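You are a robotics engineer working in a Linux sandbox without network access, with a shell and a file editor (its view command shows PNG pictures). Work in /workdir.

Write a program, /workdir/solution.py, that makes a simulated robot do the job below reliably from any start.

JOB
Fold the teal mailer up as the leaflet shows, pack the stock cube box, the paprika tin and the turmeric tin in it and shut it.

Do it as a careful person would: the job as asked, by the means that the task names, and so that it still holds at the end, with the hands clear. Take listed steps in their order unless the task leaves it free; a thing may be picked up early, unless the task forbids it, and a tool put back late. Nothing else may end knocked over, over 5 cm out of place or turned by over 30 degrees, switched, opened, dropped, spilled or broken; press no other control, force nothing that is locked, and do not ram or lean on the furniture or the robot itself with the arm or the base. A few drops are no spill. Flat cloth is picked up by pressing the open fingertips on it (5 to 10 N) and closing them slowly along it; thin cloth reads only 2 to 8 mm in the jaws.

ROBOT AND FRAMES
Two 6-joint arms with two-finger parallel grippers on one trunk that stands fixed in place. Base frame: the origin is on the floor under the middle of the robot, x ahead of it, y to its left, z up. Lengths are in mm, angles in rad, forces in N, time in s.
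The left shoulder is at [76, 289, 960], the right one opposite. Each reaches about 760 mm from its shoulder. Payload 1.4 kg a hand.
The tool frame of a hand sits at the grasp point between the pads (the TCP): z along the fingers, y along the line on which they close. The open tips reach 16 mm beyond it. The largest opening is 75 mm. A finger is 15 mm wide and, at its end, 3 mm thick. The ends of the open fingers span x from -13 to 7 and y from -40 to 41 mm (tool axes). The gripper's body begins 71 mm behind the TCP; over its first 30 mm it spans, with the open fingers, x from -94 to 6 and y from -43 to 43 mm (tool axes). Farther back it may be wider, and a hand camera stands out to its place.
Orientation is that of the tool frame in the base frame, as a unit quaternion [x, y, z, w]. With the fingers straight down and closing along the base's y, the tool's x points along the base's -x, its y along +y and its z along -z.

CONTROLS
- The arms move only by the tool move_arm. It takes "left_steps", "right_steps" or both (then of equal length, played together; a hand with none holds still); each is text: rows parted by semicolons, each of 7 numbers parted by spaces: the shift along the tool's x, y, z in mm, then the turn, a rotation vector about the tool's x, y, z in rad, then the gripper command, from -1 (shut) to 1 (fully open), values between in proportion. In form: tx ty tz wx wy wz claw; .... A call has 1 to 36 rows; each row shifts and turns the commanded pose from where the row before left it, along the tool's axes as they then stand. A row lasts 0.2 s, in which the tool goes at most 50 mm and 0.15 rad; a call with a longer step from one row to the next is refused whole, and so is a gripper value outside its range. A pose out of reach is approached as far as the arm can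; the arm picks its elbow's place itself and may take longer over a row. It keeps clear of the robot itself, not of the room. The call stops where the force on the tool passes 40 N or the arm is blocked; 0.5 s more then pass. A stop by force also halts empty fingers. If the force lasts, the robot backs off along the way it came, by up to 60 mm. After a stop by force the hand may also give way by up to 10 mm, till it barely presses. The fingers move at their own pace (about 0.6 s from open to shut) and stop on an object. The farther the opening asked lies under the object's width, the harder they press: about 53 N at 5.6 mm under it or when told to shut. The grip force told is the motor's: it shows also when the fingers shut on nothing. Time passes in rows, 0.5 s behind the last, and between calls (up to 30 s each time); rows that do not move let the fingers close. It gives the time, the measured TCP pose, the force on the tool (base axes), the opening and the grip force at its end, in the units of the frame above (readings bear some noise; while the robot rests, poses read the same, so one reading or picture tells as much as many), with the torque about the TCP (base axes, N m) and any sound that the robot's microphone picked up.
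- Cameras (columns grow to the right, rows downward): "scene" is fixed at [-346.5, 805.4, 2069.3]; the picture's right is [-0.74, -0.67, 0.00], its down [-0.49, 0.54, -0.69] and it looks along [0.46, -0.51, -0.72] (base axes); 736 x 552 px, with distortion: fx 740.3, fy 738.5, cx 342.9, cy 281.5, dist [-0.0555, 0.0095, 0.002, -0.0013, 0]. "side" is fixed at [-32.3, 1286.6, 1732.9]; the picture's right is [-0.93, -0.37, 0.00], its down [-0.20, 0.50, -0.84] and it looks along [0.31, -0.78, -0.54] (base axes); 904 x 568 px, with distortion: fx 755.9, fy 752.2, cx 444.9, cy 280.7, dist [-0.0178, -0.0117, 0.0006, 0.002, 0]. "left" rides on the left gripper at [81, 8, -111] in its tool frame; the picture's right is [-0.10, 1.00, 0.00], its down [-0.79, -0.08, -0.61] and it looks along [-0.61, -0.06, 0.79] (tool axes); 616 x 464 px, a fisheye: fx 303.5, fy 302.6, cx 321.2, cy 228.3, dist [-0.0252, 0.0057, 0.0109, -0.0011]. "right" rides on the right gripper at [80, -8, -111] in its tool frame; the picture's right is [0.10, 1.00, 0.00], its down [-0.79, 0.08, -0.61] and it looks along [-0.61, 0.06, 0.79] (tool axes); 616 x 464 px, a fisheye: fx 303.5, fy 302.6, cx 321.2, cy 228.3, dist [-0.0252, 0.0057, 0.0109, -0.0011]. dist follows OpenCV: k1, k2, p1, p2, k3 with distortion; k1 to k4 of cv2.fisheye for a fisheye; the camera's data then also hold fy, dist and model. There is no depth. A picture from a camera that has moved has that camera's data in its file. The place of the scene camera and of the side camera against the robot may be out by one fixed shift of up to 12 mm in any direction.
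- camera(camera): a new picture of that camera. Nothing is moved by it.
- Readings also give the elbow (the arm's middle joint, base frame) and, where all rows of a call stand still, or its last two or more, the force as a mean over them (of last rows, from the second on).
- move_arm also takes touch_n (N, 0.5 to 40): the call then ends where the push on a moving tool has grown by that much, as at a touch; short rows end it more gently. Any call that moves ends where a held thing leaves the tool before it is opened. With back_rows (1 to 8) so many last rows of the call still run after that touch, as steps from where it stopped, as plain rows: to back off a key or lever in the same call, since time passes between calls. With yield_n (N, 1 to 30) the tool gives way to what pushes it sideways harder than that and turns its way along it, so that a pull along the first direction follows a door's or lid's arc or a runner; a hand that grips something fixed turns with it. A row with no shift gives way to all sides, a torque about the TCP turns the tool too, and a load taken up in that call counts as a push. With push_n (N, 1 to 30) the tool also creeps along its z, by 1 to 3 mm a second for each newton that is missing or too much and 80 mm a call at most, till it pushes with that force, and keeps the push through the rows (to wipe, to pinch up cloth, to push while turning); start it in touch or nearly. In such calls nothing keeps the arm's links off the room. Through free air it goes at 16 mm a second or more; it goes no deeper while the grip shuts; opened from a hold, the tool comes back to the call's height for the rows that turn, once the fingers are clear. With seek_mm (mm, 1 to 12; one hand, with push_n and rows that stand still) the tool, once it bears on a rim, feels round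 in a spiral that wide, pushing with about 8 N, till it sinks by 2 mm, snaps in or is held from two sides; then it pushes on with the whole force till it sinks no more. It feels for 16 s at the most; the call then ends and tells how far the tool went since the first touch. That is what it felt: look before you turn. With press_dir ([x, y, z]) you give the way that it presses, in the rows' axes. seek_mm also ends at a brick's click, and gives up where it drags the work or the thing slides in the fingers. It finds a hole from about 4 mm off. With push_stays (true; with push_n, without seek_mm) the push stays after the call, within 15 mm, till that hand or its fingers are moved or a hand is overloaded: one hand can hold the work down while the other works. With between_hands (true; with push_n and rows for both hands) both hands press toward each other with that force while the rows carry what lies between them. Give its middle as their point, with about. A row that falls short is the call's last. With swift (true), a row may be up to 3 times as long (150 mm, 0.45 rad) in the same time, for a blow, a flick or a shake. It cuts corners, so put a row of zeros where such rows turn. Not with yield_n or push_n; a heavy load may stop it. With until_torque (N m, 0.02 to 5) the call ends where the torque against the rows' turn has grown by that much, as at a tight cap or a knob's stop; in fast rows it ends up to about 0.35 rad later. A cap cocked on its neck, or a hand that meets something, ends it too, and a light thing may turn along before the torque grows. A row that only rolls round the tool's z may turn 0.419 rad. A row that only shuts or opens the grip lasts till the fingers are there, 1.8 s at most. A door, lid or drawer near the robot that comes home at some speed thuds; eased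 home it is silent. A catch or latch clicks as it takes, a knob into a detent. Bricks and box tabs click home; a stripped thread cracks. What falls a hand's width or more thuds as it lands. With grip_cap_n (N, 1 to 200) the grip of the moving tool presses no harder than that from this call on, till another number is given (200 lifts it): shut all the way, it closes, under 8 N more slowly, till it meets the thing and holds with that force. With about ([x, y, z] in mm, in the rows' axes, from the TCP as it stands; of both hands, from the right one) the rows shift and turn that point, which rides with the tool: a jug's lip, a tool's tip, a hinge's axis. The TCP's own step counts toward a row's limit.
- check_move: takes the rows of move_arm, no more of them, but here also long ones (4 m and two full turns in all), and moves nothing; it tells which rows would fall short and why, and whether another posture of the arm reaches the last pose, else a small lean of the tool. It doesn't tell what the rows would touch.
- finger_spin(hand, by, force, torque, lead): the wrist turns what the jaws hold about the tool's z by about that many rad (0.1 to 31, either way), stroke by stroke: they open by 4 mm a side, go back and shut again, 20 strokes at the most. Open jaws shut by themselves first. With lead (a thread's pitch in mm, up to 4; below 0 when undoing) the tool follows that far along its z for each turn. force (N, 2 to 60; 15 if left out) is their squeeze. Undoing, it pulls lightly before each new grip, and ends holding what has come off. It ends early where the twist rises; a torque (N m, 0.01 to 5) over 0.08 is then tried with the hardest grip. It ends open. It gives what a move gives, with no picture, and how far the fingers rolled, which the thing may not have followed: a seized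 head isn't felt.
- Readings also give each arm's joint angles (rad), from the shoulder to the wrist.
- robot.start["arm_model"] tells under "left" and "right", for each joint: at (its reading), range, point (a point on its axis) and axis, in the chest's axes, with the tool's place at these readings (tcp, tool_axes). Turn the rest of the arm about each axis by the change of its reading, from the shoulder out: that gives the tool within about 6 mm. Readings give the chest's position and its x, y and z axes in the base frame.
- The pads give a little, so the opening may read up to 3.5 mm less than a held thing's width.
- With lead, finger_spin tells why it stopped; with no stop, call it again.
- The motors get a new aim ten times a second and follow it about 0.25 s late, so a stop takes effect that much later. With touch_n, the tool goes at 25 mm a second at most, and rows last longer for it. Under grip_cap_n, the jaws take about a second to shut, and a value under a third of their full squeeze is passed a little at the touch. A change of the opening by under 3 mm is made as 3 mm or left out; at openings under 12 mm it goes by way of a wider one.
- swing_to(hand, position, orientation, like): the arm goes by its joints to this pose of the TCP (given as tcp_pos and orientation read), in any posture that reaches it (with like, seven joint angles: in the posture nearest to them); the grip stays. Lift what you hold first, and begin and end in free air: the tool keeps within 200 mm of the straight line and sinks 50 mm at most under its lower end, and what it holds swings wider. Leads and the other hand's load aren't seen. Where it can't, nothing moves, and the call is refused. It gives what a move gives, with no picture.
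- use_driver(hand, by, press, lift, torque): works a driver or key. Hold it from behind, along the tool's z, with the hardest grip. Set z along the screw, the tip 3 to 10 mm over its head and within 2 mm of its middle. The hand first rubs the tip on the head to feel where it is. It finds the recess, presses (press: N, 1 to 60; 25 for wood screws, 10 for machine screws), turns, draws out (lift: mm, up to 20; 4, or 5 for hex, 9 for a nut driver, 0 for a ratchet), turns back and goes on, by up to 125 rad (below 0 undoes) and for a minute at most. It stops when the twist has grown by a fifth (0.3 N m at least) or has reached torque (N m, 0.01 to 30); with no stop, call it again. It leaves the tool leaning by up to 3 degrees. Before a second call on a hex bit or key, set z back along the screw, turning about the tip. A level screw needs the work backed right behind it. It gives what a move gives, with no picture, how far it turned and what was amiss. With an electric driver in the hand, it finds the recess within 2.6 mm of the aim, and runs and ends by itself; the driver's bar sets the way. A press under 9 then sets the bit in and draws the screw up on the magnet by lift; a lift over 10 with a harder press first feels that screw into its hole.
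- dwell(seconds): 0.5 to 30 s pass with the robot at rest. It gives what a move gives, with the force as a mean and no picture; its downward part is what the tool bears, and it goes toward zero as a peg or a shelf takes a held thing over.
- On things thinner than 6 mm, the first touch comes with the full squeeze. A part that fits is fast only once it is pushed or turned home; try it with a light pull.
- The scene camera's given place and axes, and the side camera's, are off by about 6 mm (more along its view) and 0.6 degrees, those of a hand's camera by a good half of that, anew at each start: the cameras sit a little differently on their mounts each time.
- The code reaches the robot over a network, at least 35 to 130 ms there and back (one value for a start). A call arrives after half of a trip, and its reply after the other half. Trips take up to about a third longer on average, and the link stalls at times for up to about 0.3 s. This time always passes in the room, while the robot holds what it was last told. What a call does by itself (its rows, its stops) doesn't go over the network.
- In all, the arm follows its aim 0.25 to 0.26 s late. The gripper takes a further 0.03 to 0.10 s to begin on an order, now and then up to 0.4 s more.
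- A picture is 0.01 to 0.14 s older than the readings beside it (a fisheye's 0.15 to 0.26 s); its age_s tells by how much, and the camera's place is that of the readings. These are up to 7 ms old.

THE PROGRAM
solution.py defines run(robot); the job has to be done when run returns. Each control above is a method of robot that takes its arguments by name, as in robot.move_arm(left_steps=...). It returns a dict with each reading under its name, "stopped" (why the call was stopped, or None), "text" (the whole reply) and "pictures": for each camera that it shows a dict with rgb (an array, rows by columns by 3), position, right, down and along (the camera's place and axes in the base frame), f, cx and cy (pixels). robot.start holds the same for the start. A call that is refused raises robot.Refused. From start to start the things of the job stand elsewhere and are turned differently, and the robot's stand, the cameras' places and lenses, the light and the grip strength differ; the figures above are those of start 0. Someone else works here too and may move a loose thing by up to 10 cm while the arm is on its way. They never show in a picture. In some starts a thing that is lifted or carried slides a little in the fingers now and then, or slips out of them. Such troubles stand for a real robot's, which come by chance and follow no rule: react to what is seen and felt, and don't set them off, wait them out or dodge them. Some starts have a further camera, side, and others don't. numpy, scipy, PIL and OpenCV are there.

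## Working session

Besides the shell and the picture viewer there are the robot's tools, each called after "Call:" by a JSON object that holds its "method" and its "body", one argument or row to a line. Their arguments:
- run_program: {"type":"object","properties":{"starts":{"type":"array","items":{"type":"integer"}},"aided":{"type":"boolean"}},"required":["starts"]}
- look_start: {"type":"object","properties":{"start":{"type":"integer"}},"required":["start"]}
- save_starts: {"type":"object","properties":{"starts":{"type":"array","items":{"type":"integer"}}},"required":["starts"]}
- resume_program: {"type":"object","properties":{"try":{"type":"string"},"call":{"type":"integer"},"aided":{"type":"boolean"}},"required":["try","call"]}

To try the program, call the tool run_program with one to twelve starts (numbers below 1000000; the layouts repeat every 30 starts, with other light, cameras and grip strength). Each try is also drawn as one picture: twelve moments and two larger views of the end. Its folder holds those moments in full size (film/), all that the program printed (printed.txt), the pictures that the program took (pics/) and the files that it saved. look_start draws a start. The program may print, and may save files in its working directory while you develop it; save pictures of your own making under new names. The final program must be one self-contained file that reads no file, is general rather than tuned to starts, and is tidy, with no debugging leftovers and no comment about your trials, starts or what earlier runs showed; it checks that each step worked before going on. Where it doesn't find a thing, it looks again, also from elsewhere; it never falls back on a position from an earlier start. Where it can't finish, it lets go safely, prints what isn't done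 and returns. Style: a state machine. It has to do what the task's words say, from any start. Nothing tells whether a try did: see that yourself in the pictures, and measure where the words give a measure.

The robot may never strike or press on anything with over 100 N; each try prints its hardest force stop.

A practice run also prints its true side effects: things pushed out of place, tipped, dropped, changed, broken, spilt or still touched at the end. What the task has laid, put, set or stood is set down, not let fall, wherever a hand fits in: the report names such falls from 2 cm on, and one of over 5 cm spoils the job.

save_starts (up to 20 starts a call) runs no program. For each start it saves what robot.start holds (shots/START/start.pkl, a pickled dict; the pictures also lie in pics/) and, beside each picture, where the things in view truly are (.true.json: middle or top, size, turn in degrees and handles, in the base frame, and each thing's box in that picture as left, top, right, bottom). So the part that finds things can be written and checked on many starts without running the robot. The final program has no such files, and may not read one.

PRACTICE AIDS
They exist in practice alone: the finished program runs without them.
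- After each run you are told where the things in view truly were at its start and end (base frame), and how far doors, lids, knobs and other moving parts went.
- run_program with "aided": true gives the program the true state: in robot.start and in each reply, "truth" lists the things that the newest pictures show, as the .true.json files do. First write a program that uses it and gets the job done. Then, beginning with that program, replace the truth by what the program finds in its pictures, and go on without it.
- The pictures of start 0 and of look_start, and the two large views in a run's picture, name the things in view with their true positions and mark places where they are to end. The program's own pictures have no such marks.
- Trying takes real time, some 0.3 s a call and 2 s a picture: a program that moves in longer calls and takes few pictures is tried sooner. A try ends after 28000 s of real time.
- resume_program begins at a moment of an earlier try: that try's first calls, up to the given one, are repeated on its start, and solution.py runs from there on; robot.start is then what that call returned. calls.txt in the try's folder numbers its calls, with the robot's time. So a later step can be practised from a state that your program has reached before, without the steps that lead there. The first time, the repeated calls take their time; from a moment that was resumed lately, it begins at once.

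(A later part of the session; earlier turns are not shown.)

```bash
cd /workdir; cat src/h_folds.py
```

```text
# ---------------------------------------------------------------- the folds

HOME = vec(420, 60, 0)


def springs_to(angle):
    """Where a crease comes to rest after it has been held at an angle."""
    return max(0.0, 0.62 * angle - 6)


def resists(mailer, name, length, start):
    """Torque in N mm with which a crease of some length, at rest at a start angle, pushes back."""
    return length * np.clip(0.06 * (mailer.angles[name] - start), 0.0, 1.6)


class Folds(Hands):

    def drag_to(self, place, press=5):
        """Slide the flat mailer to another place with the shut tips of both hands on its floor."""
        m, arms = self.mailer, self.body.arms

        def ways(goal):
            def build(m, p):
                stops = [m.moved(m.place + t * (goal - m.place)) for t in (0, 0.25, 0.5, 0.75, 1)]
                return [(stop, {hand: Step(touching(attitude(stops[2], s * p[hand + ' heading'], p[hand + ' back'], s * p[hand + ' out']),
                                                    stop.spot('floor', p[hand + ' u'], s * p[hand + ' v'], 3.0), -UP), -press * UP, 0.0)
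                                for hand, s in SIDE.items()}) for stop in stops]
            return [(build, {f'{hand} {name}': value for hand in SIDE for name, value in
                             (('heading', (-60, 35)), ('back', (-8, 15)), ('out', (20, 15)), ('u', (-5, 15)), ('v', (66, 8)))})]
        moments = self.plan_towards(place, ways)
        path = [steps for _, steps in moments]
        self.arrive({hand: Step(shifted(drawn_back(step.T, 40), 8 * UP), width=0.0) for hand, step in path[0].items()})
        self.confirm(SIDE)
        self.go({hand: [Step(shifted(step.T, 4 * UP), speed=70), Step(step.T, step.push[:3], speed=25)] for hand, step in path[0].items()})
        start = {hand: path[0][hand].tip(arms[hand].now) for hand in SIDE}
        pull = {hand: 0.4 * press * capped(path[-1][hand].tip() - path[0][hand].tip(), 10) / 10 for hand in SIDE}
        for steps in path[1:] + path[-1:] * 2:
            self.go({hand: steps[hand].changed(force=pull[hand]) for hand in SIDE}, speed=45)
            lag = {hand: (steps[hand].tip() - path[0][hand].tip() + start[hand] - steps[hand].tip(arms[hand].now)) * LEVEL for hand in SIDE}
            self.note(f'lag {lag["left"][:2]} {lag["right"][:2]}')
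            pull = {hand: capped(pull[hand] + 0.12 * lag[hand], press) for hand in SIDE}
        ends = {hand: shifted(path[-1][hand].T, -lag[hand]) for hand in SIDE}
        self.go({hand: [Step(T, -press * UP), Step(shifted(T, 5 * UP)), Step(shifted(drawn_back(T, 40), 8 * UP))] for hand, T in ends.items()})
        self.mailer = Mailer(moments[-1][0].place, m.angles)

    def pinch_wing(self, hand='left', top=44, press=18):
        """Kink a flat wing up: one fingertip pins the lid behind the crease, the other pad lifts the wing's edge."""
        name, s, length, wide = f'{hand} wing', SIDE[hand], 49, 68.0

        def way(facing):
            def build(m, p):
                out = m.way(0, s, 0)

                def placed(behind, angle, gap=0.0):
                    dx = length * cosd(angle) + 1.5 * sind(angle) + behind + gap
                    dy = length * sind(angle) - 1.5 * cosd(angle) - 1.5 - (angle == 0)
                    width, lifted = np.hypot(dx, dy), angle > 0
                    y, z = facing * (out * dx + UP * dy) / width, (out * dy - UP * dx) / width
                    R = np.c_[np.cross(y, z), y, z] @ ry(-p['tilt'])
                    corner = vec(np.clip(0.5 + p['tilt'], -5, 6), -facing * (width / 2 + 3 * lifted), 16)
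                    T = pose(R, m.spot('floor', 187, s * 87, 3.0) - (behind + 3 * lifted) * out - R @ corner)
                    return m.bent({name: angle}, (name,)), Step(T, -press * UP, width - 3 * (gap == 0), -facing * width * (0.5 if lifted else 0.05))
                (flat, seat), room = placed(wide - length - 5.5, 0, 5.5), wide - length - 10
                path = [(flat, Step(shifted(seat.T, 40 * UP), width=wide)), (flat, seat), placed(room, 0)]
                path += [placed(room * (1 - top * t / 50), top * t) for t in (0.25, 0.5, 0.75, 1)] + [placed(room * (1 - top / 50), 0.45 * top)]
                return [(bent, {hand: step}) for bent, step in path]
            return build, {'tilt': (18, 14)}
        above, seat, pinch, *lift, lower = steps = [steps[hand] for _, steps in self.plan([way(s), way(-s)], HOME)]
        self.make_room(hand, steps)
        self.arrive({hand: above})
        self.confirm([hand])
        seat.speed, lower = 15, lower.changed(force=6 * UP)
        for step in lift + [lower]:
            step.width = length - 12
        self.go({hand: [Step(shifted(seat.T, 4 * UP), width=wide), seat]}, speed=60)
        self.go({hand: [pinch] * 4}, grip_cap_n=15)
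        self.note(f'shut w{self.body[hand].width:.1f}')
        self.go({hand: lift}, spin=0.4, grip_cap_n=10)
        self.note(f'lifted w{self.body[hand].width:.1f}')
        if self.body[hand].width > length - 9:
            self.body.dwell(4)
        self.go({hand: lower}, spin=0.5)
        loose = Step(lower.T, lower.push[:3], min(75.0, self.body[hand].width + 3), lower.push[3])
        self.go({hand: [loose, loose, Step(shifted(lower.T, 6 * UP), speed=100), Step(shifted(lower.T, 40 * UP), width=75.0)]}, grip_cap_n=GRIP)
        self.mailer = Mailer(self.mailer.place, {**self.mailer.angles, name: 0.55 * top - 6})

    def raise_back(self, hand='left', top=160):
        """Slide the fingers under the kinked wing and the lid, lift the back wall and bend it far over."""
        s, wing, start = SIDE[hand], f'{hand} wing', self.mailer.angles['back']
        soft = (wing, f'{hand} back ear')

        def build(m, p):
            def lying(lean, skew):
                return m.frame[:3, :3] @ rz(-s * skew) @ rx(-s * lean) @ rz(s * p['roll']) @ DOWN
            low, flat, last = lying(p['low lean'], p['skew']), lying(p['lean'], p['skew']), lying(p['end lean'], p['end skew'])
            inward, bearing, alone = [], [], []
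            for v, w, speed in ((175, 45, None), (148, 7, None), (148, -3, 12), (146, 2, 20), (135, 2, 25), (124, 2, 25)):
                T = touching(low, carry(m.frame, (174, s * v, w)), -UP)
                inward.append((m.bent({}, soft), Step(T, width=0.0, speed=speed)))
            for v, push in ((104, 2), (86, 3.5)):
                T = touching(low, carry(m.frame, (174, s * v, 2.5)), -UP)
                bearing.append((m.bent({'back': 0}, soft + ('lid', 'flap')), Step(T, m.way(0, -push * s, 0), 0.0)))
            for angle, r, v in ((10, 114, 82), (24, 112, 80), (39, 108, 78), (55, 102, 74), (71, 92, 68),
                                (86, 78, 66), (102, 66, 66), (115, 57, 66), (126, 52, 66)):
                bent = m.bent({'back': angle, wing: 30, 'lid': 0.1 * max(0, r - 58)}, soft + ('lid',) * (r > 58))
                name = 'lid' if r > 58 else 'back'
                R = between(low, flat, angle / 20) if angle < 80 else between(flat, last, (angle - 80) / 50)
                T = touching(R, bent.spot(name, 59 + r, s * v), bent.inward(name))
                push = resists(bent, 'back', 190, -6) / r * bent.inward('back') + m.way(0, -2 * s * (angle < 75), 0)
                bearing.append((bent, Step(T, push, 0.0)))
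            for angle in np.linspace(127, top, 4):
                bent = m.bent({'back': angle, wing: 30, 'lid': 0}, soft)
                T = touching(last, bent.spot('back', 59 + 51, s * 66), bent.inward('back'))
                alone.append((bent, Step(T, m.way(-1, 0, np.interp(angle, (127, 140, top), (-7, -11, -16))), 0.0)))
            if start > 18:
                bearing = [(bent, step) for bent, step in bearing if bent.angles['back'] > start - 8]
                near = shifted(bearing[0][1].T, -np.interp(start, (20, 50), (12, 24)) * bearing[0][0].inward('back'))
                inward = [(m, Step(T, width=0.0)) for T in (drawn_back(near, 100), near)]
            rest = m.bent({'back': springs_to(top), wing: 20}, soft)
            outward = [(bent, Step(step.T, 0.3 * step.push[:3], 0.0)) for bent, step in bearing[-2::-1]
                       if bent.angles['back'] > rest.angles['back']]
            clear = touching(flat, rest.spot('back', 59 + 80, s * 70, -14), rest.inward('back'))
            outward += [(rest, Step(clear, width=0.0)), (rest, Step(drawn_back(clear, 100), width=0.0))]
            return Script(hand, on_floor(m, p, s * (66 - p['apart'])), inward, bearing, outward, alone)
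        free = {'low lean': (54, 3), 'lean': (70, 2), 'skew': (-16, 4), 'roll': (-2, 4), 'end lean': (48, 8), 'end skew': (14, 8),
                'hold u': (4, 5), 'apart': (25, 12), **holder(OTHER[hand], -96, -47, 13, (12, 5, 10))}
        self.fold(self.plan([(build, free)], HOME), 8)

    def kink(self, name, top):
        """Give a flat wall a set: one hand pins it to the table, the other tips the mailer up by its flap."""
        rest, front = springs_to(top), name == 'front'

        def way(hand, facing):
            s, other = SIDE[hand], OTHER[hand]

            def build(m, p):
                clear, _, pin = holding(m, p, *((-75, s * p['along']) if front else (-p['along'], s * 120)))
                tipped = [m.tipped(name, angle) for angle in (*np.linspace(0, top, 4), (top + rest) / 2, rest)]
                level = m.bent({name: rest}, (name, 'flap'))
                return [(stop, {hand: step, other: grip}) for stop, step, grip in
                        zip([m, *tipped, level, level], [clear] + [pin] * 6 + [clear] * 2, by_flap(other, facing, p, tipped + [level]))]
            free = ({'along': (70, 10), **holder(hand, 10, -34, 42, (45, 12, 8)), 'grip lean': (43, 25), 'grip v': (28, 15)} if front else
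                    {'along': (12, 10), **holder(hand, 0, -24, 46, (30, 12, 8)), 'grip lean': (70, 20), 'grip v': (50, 10)})
            return build, free
        hands = ('left', 'right') if front else (name.split()[0],)
        moments = self.plan([way(hand, facing * SIDE[hand]) for facing in (1, -1) for hand in hands], HOME)
        hand, other = moments[0][1]
        clear, pin = moments[0][1][hand], moments[1][1][hand]
        near, (above, *held, down, away) = Step(shifted(pin.T, 4 * UP), speed=70), [steps[other].T for _, steps in moments]
        self.arrive(moments[0][1])
        self.confirm([hand, other])
        self.take(other, held[0])
        self.go({hand: [near, pin]})
        self.go({other: held[1:4], hand: pin}, speed=80, spin=0.35)
        self.note(f'tipped F{self.body[hand].force}')
        self.body.dwell(5)
        self.go({other: held[4:], hand: pin}, speed=80, spin=0.35)
        self.go({hand: [near, clear]})
        self.note('free')
        self.go({other: down}, speed=80, spin=0.35)
        self.release(other, down, away)
        self.mailer = Mailer(self.mailer.place, moments[-1][0].angles)

    def press_front(self, top=158):
        """Get the fingers under the front wall and bend it far over, so that it stays upright."""
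        start = self.mailer.angles['front']

        def way(hand):
            s = SIDE[hand]

            def build(m, p):
                first = attitude(m, p['heading'], p['back'], p['left'])
                last = attitude(m, p['heading'], p['end back'], p['end left'])

                def placed(angle, off=0.0):
                    bent = m.bent({'front': angle}, ('front',) * bool(angle < 70))
                    reach, normal = np.interp(angle, (35, 70, 110, 158), (39, 47, 48, 50)), bent.inward('front')
                    T = touching(between(first, last, (angle - 55) / 60), bent.spot('front', -59 - reach, p['v']), normal)
                    T = shifted(beneath(T, bent, 'front') if angle < 70 else T, -off * normal)
                    push = resists(bent, 'front', 190, start - 5) / 48
                    push = np.interp(angle, (125, 140, 155), (push, 11, 17)) * unit(normal - np.interp(angle, (100, 135), (0, 0.4)) * UP)
                    return bent, Step(shifted(T, max(0, TABLE + 4 - lowest(T, 0.0)) * UP), (off == 0) * push, 0.0)
                bent, near = placed(start, 12)
                ahead = np.interp(start, (30, 60), (22, 0))
                inward = [(bent, Step(shifted(near.T, m.way(*by)), width=0.0)) for by in ((-15 - ahead, 0, 35), (-6 - ahead, 0, 2), (-6, 0, 0))]
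                bearing = [placed(angle) for angle in np.linspace(start, top, int((top - start) / 15) + 2)]
                rest = springs_to(top)
                outward = [(bent, step.changed(force=-0.7 * step.push[:3])) for bent, step in bearing[-2::-1] if bent.angles['front'] > rest]
                bent, clear = placed(rest, 14)
                outward += [(bent, clear), (bent, Step(shifted(clear.T, m.way(-12, 10 * s, 40)), width=0.0))]
                return Script(hand, on_floor(m, p, p['v'] - s * p['apart']), inward, bearing, outward)
            return build, {'heading': (-70 * s, 30), 'back': (-47, 4), 'left': (23 * s, 12), 'end back': (-34, 10), 'end left': (42 * s, 10),
                           'v': (0, 25), 'hold u': (15, 5), 'apart': (42, 12), **holder(OTHER[hand], -90, -5, 41, (20, 8, 8))}
        self.fold(self.plan([way('left'), way('right')], HOME), 8)

    def turn_ear(self, hand, end, top=145):
        name, s, e = f'{hand} {end} ear', SIDE[hand], 1 if end == 'back' else -1
        start = self.mailer.angles[name]

        def build(m, p):
            def lying(lean, skew):
                return m.frame[:3, :3] @ rz(-s * e * skew) @ rx(-s * lean) @ rz(s * p['roll']) @ DOWN
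            first, last = lying(p['lean'], p['skew']), lying(p['end lean'], p['end skew'])

            def placed(angle, off=0.0):
                bent = m.bent({name: angle}, (name,))
                point = bent.spot(name, e * (59 + np.interp(angle, (80, top), (p['height'], 14))), s * (95 + 42), -off)
                T = touching(between(first, last, angle / top), point, bent.inward(name))
                return bent, Step(T, (off == 0) * resists(bent, name, 55, start - 10) / 42 * bent.inward(name), 0.0)
            bearing = [placed(angle) for angle in np.linspace(start, top, int((top - start) / 20) + 2)]
            near = placed(start, 12)[1]
            inward = [(m, Step(drawn_back(near.T, 60), width=0.0)), (m, near)]
            outward = [placed(angle, 3) for angle in np.linspace(top - 10, springs_to(top), 3)] + [placed(springs_to(top), 15)]
            outward.append((outward[-1][0], Step(drawn_back(outward[-1][1].T, 60), width=0.0)))
            return Script(hand, on_floor(m, p, -s * p['apart']), inward, bearing, outward)
        free = {'lean': (48, 12), 'skew': (15 - 12 * e, 15), 'roll': (22, 25), 'end lean': (47 + 4 * e, 15), 'end skew': (-10 - 28 * e, 20),
                'height': (24, 3), 'hold u': (0, 10), 'apart': (35, 15), **holder(OTHER[hand], -82, -9, 22)}
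        self.fold(self.plan([(build, free)], HOME), 6)

    def roll_side(self, hand):
        """Lift a side over its ears, roll its inner wall down with one finger while the other backs it, and snap it home."""
        s, angles = SIDE[hand], self.mailer.angles
        outer, top, inner = (f'{hand} {part}' for part in ('outer', 'top', 'inner'))
        soft = (outer, top, inner, f'{hand} front ear', f'{hand} back ear')
        first, kink = min(angles[outer] + 2, 80), angles[top] + angles[inner]

        def build(m, p):
            def shaped(up, over):
                strip = np.clip(over - 22, 0.3 * over, 79)
                return m.bent({outer: up, top: strip, inner: over - strip}, soft)

            def lying(lean, tilt):
                return m.frame[:3, :3] @ rx(-s * lean) @ ry(tilt) @ DOWN
            low, u, bearing = lying(p['lean'], p['low tilt']), p['u'], []
            for up in np.linspace(first, 88, int((88 - first) / 15) + 2):
                bent = shaped(up, kink + np.interp(up, (first, first + 15, first + 75), (0, 6, 18)))
                R = between(lying(40, p['tilt']), low, np.interp(up, (40, 88), (1, 0)))
                T = touching(R, bent.spot(inner, u, s * (163.2 + 38)), bent.inward(inner))
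                bearing.append((bent, Step(beneath(T, bent, inner), min(2.5, 1 + (up - first) / 15) * bent.inward(inner), 0.0)))
            T = shifted(bearing[0][1].T, -8 * m.inward(inner))
            T = shifted(T, max(0, TABLE + 5 - lowest(T, 0.0)) * UP)
            inward = [(m.bent({}, soft), Step(shifted(T, m.way(0, s * v, w)), width=0.0)) for v, w in ((45, 40), (30, 0), (0, 0))]
            for over, lean, r, gap in ((25, 38, 38, 12), (44, 35, 38, 10), (62, 30, 38, 8), (80, 22, 36, 6), (98, 15, 34, 4), (116, 8, 34, 3),
                                       (134, 3, 36, 2), (150, 0, 38, 1), (166, 0, 38, 0), (180, 0, 38, 0)):
                bent, R = shaped(90, over), lying(lean, p['tilt'])
                point = bent.spot(inner, u, s * (163.2 + r))
                width = min(75, (99.7 + gap - (point - m.frame[:3, 3]) @ m.way(0, s, 0)) / cosd(lean))
                T = touching(R, point, bent.inward(inner), width, -s)
                down = np.interp(over, (50, 110, 150, 170), (2, 4, 2, 0))
                if over > kink + 12:
                    bearing.append((bent, Step(T, m.way(0, -2.5 * s * (over < 100), -down), width, -s * width / 2)))
            done = shaped(90, 180)
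            T = pose(R, done.spot('floor', u, s * 95, 23)) @ pose(p=-TIP)
            if kink > 150:
                inward, bearing = [(done, Step(drawn_back(T, mm), width=50.0)) for mm in (60, 0)], []
            snapped = about(T @ pose(p=TIP - (0, 0, 26)), m.way(s, 0, 0), 13) @ T
            outward = [(done, Step(T, width=26.0))] * 3 + [(done, Step(drawn_back(T, 70), width=26.0))]
            return Script(hand, on_floor(m, p, -s * p['apart']), inward, bearing + [(done, Step(T, width=0.0))], outward,
                          finish=[(done, Step(snapped, width=10.0))])
        free = {'lean': (48, 6), 'low tilt': (-8, 15), 'tilt': (-27, 10), 'u': (0, 6), 'hold u': (-3, 12), 'apart': (44, 15),
                **holder(OTHER[hand], -78, -12, 27)}
        script, clicks = self.plan([(build, free)], HOME), self.body.clicks + 2
        self.fold(script, lambda hand, hold: self.snap(hand, hold, clicks))
        return self.body.clicks >= clicks

    def snap(self, hand, hold, clicks):
        """Squeeze the rolled wall and rock its top inward till its tabs have clicked home. Gives where the fingertips held it."""
        arm, axis = self.body[hand], self.mailer.way(SIDE[hand], 0, 0)
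        for _ in range(3):
            T = arm.now
            self.go({hand: [Step(T, width=0.0)] * 3, OTHER[hand]: hold})
            self.note(f'squeezed w{arm.width:.1f}')
            if arm.width < 12:
                break
        for angle in (7, 13, 19, 25):
            rocked = Step(about(T @ pose(p=TIP - (0, 0, 26)), axis, angle) @ T, -(4 + angle / 4) * UP, 0.0)
            if self.body.clicks < clicks and self.in_way(hand, [rocked]) > -10:
                self.go({hand: [rocked] * 2, OTHER[hand]: hold})
                self.note(f'rocked {angle} w{arm.width:.1f}')
        return carry(T, TIP)

    def twist(self, hands, name, top, lid=0.0):
        """Take a wing or the flap between the fingers and turn it about its crease, while the lid leans by some angle."""
        start, upright = self.mailer.angles[name], self.mailer.angles['lid']
        rest = start + np.sign(top - start) * springs_to(abs(top - start))
        back = upright + np.sign(lid) * springs_to(abs(lid))

        def way(hand, facing):
            s = SIDE[hand]

            def build(m, p):
                grip = pose(edgewise(s * p['lean'], facing), (265, s * p['along'], 1.5) if name == 'flap' else (p['along'], s * 118, 1.5))

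                def placed(angle, leaning, width=0.0, away=0.0):
                    bent = m.bent({name: angle, 'lid': leaning}, (name,))
                    return bent, Step(drawn_back(bent.fold(name) @ grip, away), width=width)
                inward = [placed(start, upright, 45.0, 50)] + [placed(start, upright, width) for width in (45.0, 15.0, 0.0)]
                bearing = [placed(start + (top - start) * t, upright + lid * t) for t in np.linspace(0, 1, int(abs(top - start) / 22) + 2)]
                outward = [placed((top + rest) / 2, (upright + lid + back) / 2), placed(rest, back), placed(rest, back, 15.0),
                           placed(rest, back, 30.0), placed(rest, back, 30.0, 50)]
                return Script(hand, on_floor(m, p, -s * p['apart']), inward, bearing, outward)
            free = ({'lean': (42, 10), 'along': (70, 4), 'apart': (22, 12), **holder(OTHER[hand], 0, -31, 2)} if name == 'flap' else
                    {'lean': (36, 20), 'along': (188, 5), 'apart': (32, 12), **holder(OTHER[hand], -80, -11, 22)})
            return build, {**free, 'hold u': (-3, 10)}
        self.fold(self.plan([way(hand, facing * SIDE[hand]) for facing in (1, -1) for hand in hands], HOME), 5)

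    def crimp_wing(self, hand):
        """One finger sweeps a wing over; then both press it flat against the lid."""
        name, s = f'{hand} wing', SIDE[hand]
        start, lid = self.mailer.angles[name], self.mailer.angles['lid']

        def build(m, p):
            def placed(angle, push=1, free=0.0):
                bent = m.bent({name: angle, 'lid': lid + np.interp(angle - start, (0, 20, 90), (0, 4, 2))}, (name, 'lid'))
                normal, lean = bent.inward(name), np.interp(angle, (60, 150), (p['lean'], 0))
                r, gap = np.interp(angle, (30, 80, 130), (41, 38, 34)), np.interp(angle, (0, 60, 100, 130), (25, 12, 5, 0))
                force = push * resists(bent, name, 103, start - 8) / 38 * (normal + bent.inward('lid') * max(0, -cosd(angle)))
                return bent, astride(bent, name, r, s * p['along'], lean, p['tilt'], s, gap + 2 * free, force).changed(-free * normal)
            bearing = [placed(angle) for angle in np.linspace(start, 170, int((170 - start) / 20) + 2)]
            (bent, flat), near, (rest, clear) = bearing[-1], placed(start, 0, 10)[1], placed(103, 0, 10)
            inward = [(m, Step(drawn_back(near.T, 55), width=near.width)), (m.bent({}, (name,)), near)]
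            outward = [placed(140, 0, 2), (rest, clear), (rest, Step(drawn_back(clear.T, 55), width=clear.width))]
            return Script(hand, on_floor(m, p, -s * p['apart']), inward, bearing + [(bent, Step(flat.T, width=0.0))], outward)
        free = {'tilt': (47, 8), 'along': (-172, 3), 'lean': (10, 6), 'hold u': (-4, 10), 'apart': (30, 12), **holder(OTHER[hand], 0, -34, 2)}
        self.fold(self.plan([(build, free)], HOME), 8)

    def tucking(self, hand):
        """One hand stands behind the box. The other, astride lid and flap, steers the flap in behind the front wall."""
        s, lid, flap = SIDE[hand], self.mailer.angles['lid'], self.mailer.angles['flap']

        def build(m, p):
            path = []
            for angle, fold, r, gap, press in ((lid, flap, 36, 14, 0), (lid + 5, flap + 10, 36, 6, 0), (lid + 12, 100, 34, 3, 0),
                                               (26, 112, 32, 1, 0), (40, 115, 31, 1, 2), (52, 115, 30, 1, 4.5),
                                               (61, 115, 29, 1, 5.5), (66, 115, 28, 0, 5.5), (71, 113, 26, 0, 5)):
                if len(path) < 3 or angle > lid + 15 or angle > 70:
                    bent = m.bent({'lid': angle, 'flap': fold}, ('flap', 'lid'))
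                    push = press * bent.inward('flap') + min(1, (angle - lid) / 12) * (2.5 * bent.inward('lid') - UP)
                    path.append((bent, astride(bent, 'flap', r, s * p['along'], max(14, angle - 12), p['tilt'], -s, gap, push)))
            near = path[0][1].changed(-8 * m.inward('flap'))
            inward = [(m, Step(drawn_back(near.T, 50), width=near.width)), (m, near)]
            last, rest = path[-1][1], m.bent({'lid': 74, 'flap': 99}, ('flap', 'lid'))
            T = shifted(last.T, m.way(-8, 0, 0))
            loose = [Step(T, -3 * UP, last.width + 16)] * 2 + [Step(drawn_back(T, mm), width=last.width + 16) for mm in (10, 60)]
            return Script(hand, holding(m, p, 68, s * p['along'], 0.0), inward, path, [(rest, step) for step in loose])
        return build, {'tilt': (47, 12), 'along': (-20, 12), **holder(OTHER[hand], -16, 15, 44)}

    def tuck(self):
        self.fold(self.plan([self.tucking(hand) for hand in SIDE], HOME), 0.5)

    def press_lid(self):
        start = min(self.mailer.angles['lid'], 85)

        def way(hand):
            def build(m, p):
                R = attitude(m, SIDE[hand] * p['heading'], p['back'], SIDE[hand] * p['out'])

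                def placed(angle, push=0.0, off=0.0):
                    bent = m.bent({'lid': angle, 'flap': 180 - angle}, ('lid', 'flap'))
                    return bent, Step(touching(R, bent.spot('lid', 117 + 88, 0, -off), bent.inward('lid')), -push * UP, 0.0)
                bearing = [placed(start + (90 - start) * t, push) for t, push in ((0, 2), (0.35, 5), (0.7, 7), (1, 9), (1, 14))]
                return Script(hand, None, [placed(start, 0, 45), placed(start, 0, 8)], bearing, [placed(90, 0, 5), placed(90, 0, 60)])
            return build, {'heading': (-40, 30), 'back': (-5, 10), 'out': (10, 10)}
        self.fold_alone(self.plan([way(hand) for hand in SIDE]), 10)
```

```bash
cd /workdir; cat src/l_look.py src/m_job.py src/z_dev.py x_dev.py e.py
```

```text
# ---------------------------------------------------------------- looking

def lookout(hand, target, heading, elevation, distance):
    """The step in which a hand's camera has a target in plain view above the fingertips."""
    camera = target - distance * rz(heading) @ vec(cosd(elevation), 0, -sind(elevation))
    return Step(pose(leaning(heading, 76 - elevation), camera) @ pose(p=-MOUNTS[hand][:3, 3]), width=75.0)


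class Looker(Packer):
    """Finds the mailer and the goods, and keeps track of them."""

    def __init__(self, body):
        super().__init__(body)
        self.fixed = {name: None for name in ('scene', 'side') if name in body.robot.start['pictures']}
        self.last_seen = None

    def view(self, camera):
        view = self.body.look(camera)
        if self.fixed.get(camera) is not None:
            view.pose = self.fixed[camera]
        for hand, arm in self.body.arms.items():
            centres = carry(arm.stand(arm.errors), balls(arm.chain, (arm.q + arm.errors[:6])[None], np.array([arm.width]))[0])
            if hand != camera:
                view.hide(centres, RADII + 6)
        return view

    def park(self):
        self.go({hand: [Step(pose(DOWN, (270, 400 * s, 950)), width=75.0)] for hand, s in SIDE.items()}, speed=200, by_joints=True)

    def locate_blank(self):
        """The blank's rough place from the fixed cameras, or else from the hands' cameras."""
        views = [self.view(name) for name in self.fixed]
        place, share = find_blank(views)
        for hand, s in SIDE.items():
            if share < 0.8:
                self.go({hand: lookout(hand, vec(460, 100 * s, TABLE), -35 * s, 55, 450)}, speed=200, by_joints=True)
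                views.append(self.view(hand))
                self.park()
                place, share = find_blank(views)
        if share < 0.8:
            raise Trouble('the flat mailer is nowhere to be seen')
        return place, views

    def study_blank(self, hand, place):
        """Pictures of the blank from many attitudes of a hand, each with the camera's pose over the blank. They also show the camera's mount."""
        arm, s, rng, middle = self.body[hand], SIDE[hand], np.random.default_rng(1), vec(*place[:2], TABLE)
        poses = [lookout(hand, middle + 60 * UP, heading * s, 55, 400).T for heading in (-60, -35)]
        poses += [pose(leaning(rng.uniform(-70, 70) + 10 - 20 * s, rng.uniform(-15, 40)) @ rx(rng.uniform(-25, 25)),
                       middle + rng.uniform((-60, -120, 70), (90, 120, 130))) for _ in range(200)]
        poses = [T for T in poses if leeway(arm.joints_for(T)) > 0.12][:10]
        shots, mounts = [], []
        while poses:
            T = poses.pop(np.argmin([np.abs(arm.joints_for(T) - arm.q).max() for T in poses]))
            self.go({hand: [T, T]}, speed=200, spin=0.7, by_joints=True)
            view = self.view(hand)
            seen = find_blank([view], place[2] + np.arange(-9, 10, 3))[0]
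            camera, weight, count = camera_over_blank(view, inverse(frame_of(seen)) @ view.pose)
            shots += [(view, camera, weight)] * (count > 60)
            mounts.append(find_mount(view, MOUNTS[hand]))
        mounts = [mount for mount in mounts if mount is not None]
        if len(shots) < 6 or not mounts:
            raise Trouble(f'the {hand} camera sees too little of the mailer')
        arm.mount = MOUNTS[hand] @ nudge(np.median(mounts, 0))
        self.park()
        return shots

    def survey(self):
        """The flat blank is the ruler by which both arms and all cameras are set right."""
        self.park()
        place, _ = self.locate_blank()
        shots = self.study_blank('left', place) + self.study_blank('right', place)
        after, views = self.locate_blank()
        if np.linalg.norm(after - place) > 9:
            raise Moved('the mailer has moved')
        place, misfit = calibrate(self.body, shots, place)
        self.note(f'calibrated {place} {misfit:.2f} {len(shots)}')
        for view in views[:len(self.fixed)]:
            camera, _, count = camera_over_blank(view, inverse(frame_of(find_blank([view], [place[2]])[0])) @ view.pose)
            if count > 120:
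                self.fixed[view.name] = frame_of(place) @ camera
        self.mailer = self.last_seen = Mailer(place)
        self.room.edge, self.room.far = self.mailer.cloud[:, 0].min() + 10, max(self.mailer.cloud[:, 0].max() + 10, 650)
        self.search_goods(GOODS)
        self.board = [BOARD.at(pose(self.goods[BOX].T[:3, :3], self.goods['paprika tin'].T[:3, 3] - 16 * UP))]
        self.room.things = self.board + list(self.goods.values())

    def support(self, spot):
        """The height of what lies under a point of the map."""
        point = vec(*spot, TABLE + 6)
        return TABLE + (3 if self.mailer.holds(point) else 12 if not self.board or self.board[0].gap(point) < 0 else 0)

    def trusted(self):
        return [self.view(name) for name, camera in self.fixed.items() if camera is not None]

    def track_good(self, name, views):
        """Find a thing where it was, or else anywhere in reach. Tells whether it was seen."""
        share, T = fit_good(views, name, self.goods[name].T[:3, 3]) if name in self.goods else (0, None)
        if share < 0.5:
            reach = np.linalg.norm(MAP - self.body['right'].chain.shoulder[:2], axis=2) < 760
            T = find_good(views, name, reach & (MAP[..., 0] > self.room.edge - 60), self.support)
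        if T is not None:
            self.goods[name] = GOODS[name].at(T)
            self.room.things = self.board + list(self.goods.values())
        return T is not None

    def search_goods(self, names):
        """Look for things with the right hand's camera from one place after another till all are found."""
        names, shoulder = list(names), self.body['right'].chain.shoulder
        targets = [self.goods[name].T[:3, 3] for name in names if name in self.goods][:1]
        for target in targets + [vec(x, y, TABLE) for x, y in ((480, -200), (420, 40), (420, -380), (600, -60))]:
            if names:
                step = lookout('right', target, heading_of(target - shoulder), 58, 360)
                try:
                    self.make_room('right', [step])
                    self.travel('right', step.T, step.width)
                except Blocked:
                    continue
                views = [self.view('right')] + self.trusted()
                names = [name for name in names if not self.track_good(name, views)]
        if names:
            raise Trouble(f'the {names[0]} is nowhere to be seen')

    def sight_good(self, name):
        if not self.track_good(name, [self.view('right')]):
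            raise Moved(f'the {name} is not under the hand')
        return self.goods[name].T

    def inspect(self):
        """Look at the mailer with both hands from its front corners, and at the goods."""
        m = self.mailer
        target = m.spot('floor', 25, 0, 25 + 55 * sind(m.angles['back']) * cosd(m.angles['lid']))

        def build(p):
            return [(m, {hand: lookout(hand, target, 0.5 * m.place[2] - s * p[hand], p['elevation'], p['distance']) for hand, s in SIDE.items()})]
        free = {'left': (48, 10), 'right': (48, 10), 'elevation': (54, 4), 'distance': (400, 30)}
        self.arrive(build(self.room.best(build, free)[2])[0][1])
        views = [self.view(hand) for hand in SIDE] + self.trusted()
        self.perceive(views)
        return [name for name in GOODS if not self.track_good(name, views)]

    def perceive(self, views):
        self.mailer = self.judge(views)
        motion = self.mailer.frame @ inverse(self.last_seen.frame)
        self.goods = {name: thing.at(motion @ thing.T) if self.last_seen.holds(thing.T[:3, 3]) else thing for name, thing in self.goods.items()}
        self.last_seen = self.mailer

    def confirm(self, hands):
        """Make sure that the mailer still lies where the hands have come for it."""
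        expected = self.mailer
        self.perceive([self.view(hand) for hand in hands] + self.trusted()[:1])
        if np.abs(self.mailer.place - expected.place).max() > 6:
            raise Moved('the mailer has moved')
        self.mailer = self.last_seen = expected


# ---------------------------------------------------------------- the job

class State(Enum):
    SURVEY, INSPECT, WORK, SHIFT, RECOVER, GIVE_UP, END = range(7)


class Job(Looker):
    """A state machine: look, do the leaflet's first step that is not done yet, and look again."""

    def __init__(self, robot):
        super().__init__(Body(robot))
        self.tries, self.shifts, self.mishaps = Counter(), Counter(), 0
        self.latched, self.better_place = set(), None
        self.step, self.action, self.trouble = 'find the mailer and the goods', None, None

    def leaflet(self):
        """The steps that are still to do, in their order."""
        a = self.mailer.angles

        def short(name, step, angle):
            return a[name] < angle - 3 * self.tries[step]
        if not self.latched:
            if a['back'] < 18 and a['left wing'] < 10:
                yield 'lift the left wing', self.pinch_wing
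            if short('back', 'raise the back wall', 83):
                yield 'raise the back wall', self.raise_back
            if a['front'] < 16:
                yield 'crease the front wall', partial(self.kink, 'front', 60)
            if short('front', 'raise the front wall', 83):
                yield 'raise the front wall', self.press_front
        for hand, end in product(SIDE, ('back', 'front')):
            if hand not in self.latched and a[f'{hand} outer'] < 45 and short(f'{hand} {end} ear', f'turn the {hand} {end} ear in', 76):
                yield f'turn the {hand} {end} ear in', partial(self.turn_ear, hand, end)
        for hand in ('right', 'left'):
            if hand not in self.latched:
                if a[f'{hand} wing'] > 8:
                    yield f'flatten the {hand} wing', partial(self.twist, [hand], f'{hand} wing', -22)
                if a[f'{hand} outer'] < 6:
                    yield f'crease the {hand} side', partial(self.kink, f'{hand} outer', 27)
                yield f'roll the {hand} side in', partial(self.latch, hand)
        if a['lid'] < 35:
            if a['flap'] < 50:
                yield 'fold the flap', partial(self.twist, list(SIDE), 'flap', 118, -30)
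            for hand in ('right', 'left'):
                if short(f'{hand} wing', f'fold the {hand} wing', 94):
                    yield f'fold the {hand} wing', partial(self.crimp_wing, hand)
            for name in sorted(GOODS, key=lambda name: np.linalg.norm(self.goods[name].T[:3, 3] - self.body['right'].chain.shoulder)):
                if not self.packed(name):
                    yield f'pack the {name}', partial(self.pack, name)
        if a['lid'] < 64:
            yield 'tuck the flap in', self.tuck
        if a['lid'] < 86:
            yield 'press the lid shut', self.press_lid

    def latch(self, hand):
        if self.roll_side(hand):
            self.latched.add(hand)

    def on_survey(self):
        self.survey()
        return State.INSPECT

    def on_inspect(self):
        unseen = self.inspect()
        for name in unseen:
            if self.step == f'pack the {name}':
                self.search_goods([name])
        self.step, self.action = next(self.leaflet(), (None, None))
        return State.END if self.step is None else State.WORK if self.tries[self.step] < 5 else State.GIVE_UP

    def on_work(self):
        self.may_move = self.shifts[self.step] < 2 + self.tries[self.step]
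        self.tries[self.step] += 1
        try:
            self.action()
        except Misplaced as misplaced:
            self.tries[self.step] -= 1
            self.better_place = misplaced.args[0]
            return State.SHIFT
        return State.INSPECT

    def on_shift(self):
        self.shifts[self.step] += 1
        (self.drag_to if self.mailer.angles['back'] < 45 else self.carry_to)(self.better_place)
        return State.INSPECT

    def on_recover(self):
        self.mishaps += 1
        if self.mishaps > 25:
            return State.GIVE_UP
        if self.mailer is not None:
            self.put_back()
            self.back_off()
        return State.INSPECT if self.board else State.SURVEY

    def on_give_up(self):
        print(f'Not done: {self.step}, and all that follows it. Last trouble: {self.trouble or "the step had no effect"}.')
        return State.END

    def run(self, state=State.SURVEY):
        while state is not State.END:
            try:
                state = getattr(self, 'on_' + state.name.lower())()
            except (Trouble, self.body.robot.Refused) as trouble:
                self.note(f'TROUBLE {trouble}')
                self.trouble, state = trouble, State.RECOVER


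# ---- development aids
import pickle, os, sys
np.set_printoptions(precision=1, suppress=True, linewidth=200)
SHORT={'front wall':'F','back wall':'B','left front ear':'eLF','right front ear':'eRF','left back ear':'eLB','right back ear':'eRB','left outer wall':'oL','right outer wall':'oR','left wall top':'tL','right wall top':'tR','left inner wall':'iL','right inner wall':'iR','lid':'lid','left lid wing':'wL','right lid wing':'wR','tuck flap':'flap'}
def truth(r):
    return {t['name'].replace('teal mailer ',''):t for t in r.get('truth') or []}
LAST={}
def tline(r):
    T=truth(r);m=T.get('teal mailer');s=''
    if m: s=f"M({m['centre'][0]:.0f},{m['centre'][1]:.0f},{m['centre'][2]:.0f},{m['yaw']+90:.0f},t{m['tilt']})"
    return s+' '+' '.join(f"{k}={T[n]['now']:.1f}" for n,k in SHORT.items() if n in T and abs(T[n]['now'])>=1.5)
class Counted:
    def __init__(s,robot,n=0): s._r=robot;s.n=n;s.start=robot.start;s.Refused=robot.Refused;s.last=robot.start
    def __getattr__(s,k):
        f=getattr(s._r,k)
        def g(**a):
            s.n+=1;s.last=f(**a)
            if 'out of reach' in s.last['text']: print('SHORT',[l for l in s.last['text'].split(chr(10)) if 'out of reach' in l])
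            LAST.update({n:t['now'] for n,t in truth(s.last).items() if 'now' in t});return s.last
        return g
TN={'front':'front wall','back':'back wall','lid':'lid','flap':'tuck flap'}
for h_ in SIDE: TN.update({f'{h_} front ear':f'{h_} front ear',f'{h_} back ear':f'{h_} back ear',f'{h_} outer':f'{h_} outer wall',f'{h_} top':f'{h_} wall top',f'{h_} inner':f'{h_} inner wall',f'{h_} wing':f'{h_} lid wing'})
def true_mailer(r,m):
    T=truth(r);A=dict(m.angles)
    for n,t in TN.items():
        if t in T: A[n]=T[t]['now']
        elif t in LAST: A[n]=LAST[t]
    if 'teal mailer' not in T: return Mailer(m.place,A)
    c=T['teal mailer'];pl=vec(*c['centre'][:2],(c['yaw']+180)%180-90);z=Mailer((0,0,0),A);P=[(0,0)];Q=[c['centre'][:2]]
    for n,t in TN.items():
        if t in T and n not in('lid','flap') and 'wing' not in n and all(TN[q] in T for q in TN if q in (PANELS[n][0],)):
            o=PANELS[n][1][:3,3].copy()
            if 'ear' in n: o[0]=np.sign(o[0])*89
            P.append(carry(z.fold(n),o)[:2]);Q.append(T[t]['pivot'][:2])
    P,Q=np.array(P),np.array(Q)
    x=least_squares(lambda x:np.r_[(P@rz(x[2])[:2,:2].T+x[:2]-Q).ravel(),x[2]-pl[2]],pl,loss='soft_l1').x
    return Mailer(x,A)
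def mline(m): return f'({m.place[0]:.1f},{m.place[1]:.1f},{m.place[2]:.1f}) '+' '.join(f"{SHORT[TN[n]]}={a:.0f}" for n,a in m.angles.items() if abs(a)>.5)
def draw(moments,out,body=None):
    from PIL import Image,ImageDraw
    views=[np.array([[0,-1,0],[-1,0,0],[0,0,1.]]),np.array([[0,-1,0],[0,0,-1],[-1,0,0.]]),np.array([[-1,0,0],[0,0,-1],[0,1,0.]])]
    S=.62;W,H=400,290;im=Image.new('RGB',(W*3,H*len(moments)),'white');d=ImageDraw.Draw(im)
    for i,(m,steps) in enumerate(moments):
        for j,V in enumerate(views):
            c=m.frame[:3,3]+(0,0,130 if j else 0);f=lambda P:((np.asarray(P)-c)@V.T)*S+(W*j+W/2,H*i+H/2+(30 if j else 0),0);polys=[]
            for n,(_,_,o) in PANELS.items(): polys.append((f(carry(m.fold(n),np.c_[o,o[:,0]*0+1.5])),(90,200,190)))
            for h,s in steps.items():
                col=(255,150,150) if h=='left' else (150,150,255);F=FINGER+(0,s.width/2,0)
                for X in(F,F*(1,-1,1),PALM,CAMERA):
                    P=f(carry(s.T,X));polys.append((P[ConvexHull(P[:,:2],qhull_options='QJ').vertices],col))
                ch=Chain(SIDE[h]);B=f(balls(ch,ch.solve(s.T)[None],np.array([s.width]))[0])
                for p,r in zip(B[-11:],RADII[-11:]*S): d.ellipse([p[0]-r,p[1]-r,p[0]+r,p[1]+r],outline=col)
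            for P,col in sorted(polys,key=lambda t:t[0][:,2].mean()): d.polygon([tuple(p[:2]) for p in P],fill=col,outline='black')
    im.save(out)
import re,time,gzip
def pack_view(v):
    d={k:getattr(v,k) for k in('focal','centre','dist','fisheye','pose','name')};d['png']=cv2.imencode('.png',v.rgb)[1];d['hidden']=cv2.imencode('.png',np.uint8(v.hidden))[1];return d
class Dev(Job):
    aided=True;stop_at=None;record=True
    def __init__(s,robot):
        Job.__init__(s,robot);s.log=open('log.txt','a',1);s.old={};s.n=0;s.t0=time.time();s.seen=[]
    def note(s,tag):
        t=tline(s.body.robot.last).split();old=s.old;new={}
        for w in t:
            k=w.split('=')[0] if '=' in w else 'M';new[k]=w if k=='M' else f"{k}={float(w.split('=')[1]):.0f}"
        s.old={**old,**new};line=' '.join([tag,*[v for k,v in new.items() if old.get(k)!=v],*s.body.sounds])
        print(' ',re.sub(r' +',' ',re.sub(r'(\d)\.( |\])',r'\1\2',line)).replace('[ ','[').replace('-0 ','0 ').replace(',741,',',').replace(',t0)',')'),file=s.log);s.body.sounds.clear()
    def view(s,c):
        v=Job.view(s,c);s.seen.append(s.body.robot.last.get('truth'));s.seen=s.seen[-4:];return v
    def true_state(s,n):
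        T={}
        for t in s.seen[-n:]: T.update({x['name']:x for x in t or []})
        return true_mailer({'truth':list(T.values())},s.mailer),T
    def judge(s,views):
        m,T=s.true_state(len(views));s.n+=1;kind=sys._getframe(2).f_code.co_name
        if s.record: pickle.dump(dict(views=[pack_view(v) for v in views],kind=kind,step=s.step,guess=(s.mailer.place,s.mailer.angles),true=(m.place,m.angles),T=T,goods={k:v.T for k,v in s.goods.items()}),open(f'rec_{s.body.robot.n:04d}.pkl','wb'))
        if kind=='inspect': s.note('SEEN '+mline(m))
        return m
    def on_inspect(s):
        r=Job.on_inspect(s);s.save(f'{s.body.robot.n:04d}')
        print(f'== {s.step} [{s.body.robot.n}] t{s.body.reading.get("time_s",0):.0f} real{time.time()-s.t0:.0f}',file=s.log)
        return State.END if s.stop_at and s.step and re.search(s.stop_at,s.step) else r
    KEEP='fixed goods board taken_at tries shifts mishaps latched step'.split()
    def save(s,name):
        pickle.dump(dict(n=s.body.robot.n,arms={h:{k:v for k,v in a.__dict__.items() if k!='chain'} for h,a in s.body.arms.items()},place=s.mailer.place,angles=s.mailer.angles,
            room=(s.room.edge,s.room.far),last=dict(LAST),keep={k:getattr(s,k) for k in s.KEEP if k not in('goods','board')},goods={k:v.T for k,v in s.goods.items()},board=s.board[0].T),open(f'ck_{name}.pkl','wb'))
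    def report(s):
        print(dict((k,v) for k,v in s.tries.items() if v>1),'shifts',sum(s.shifts.values()),'mishaps',s.mishaps,'end at',s.step,mline(s.mailer) if s.mailer else '')
def resume(robot,path,cls=None):
    d=pickle.load(open('/workdir/runs/'+path,'rb'));robot=Counted(robot,d['n'])
    if 'left_tcp_pos' not in robot.start: robot.start=robot.dwell(seconds=0.5)
    robot.start.setdefault('pictures',{});j=(cls or Dev)(robot);j.__dict__.update(d['keep']);LAST.update(d['last'])
    for h in SIDE: j.body[h].__dict__.update(d['arms'][h])
    j.mailer=j.last_seen=Mailer(d['place'],d['angles']);j.room.edge,j.room.far=d['room'];j.goods={k:GOODS[k].at(T) for k,T in d['goods'].items()};j.board=[BOARD.at(d['board'])];j.room.things=j.board+list(j.goods.values())
    return j
def run(robot):
    j=Dev(Counted(robot));j.stop_at='front wall'
    j.run();j.report()
```

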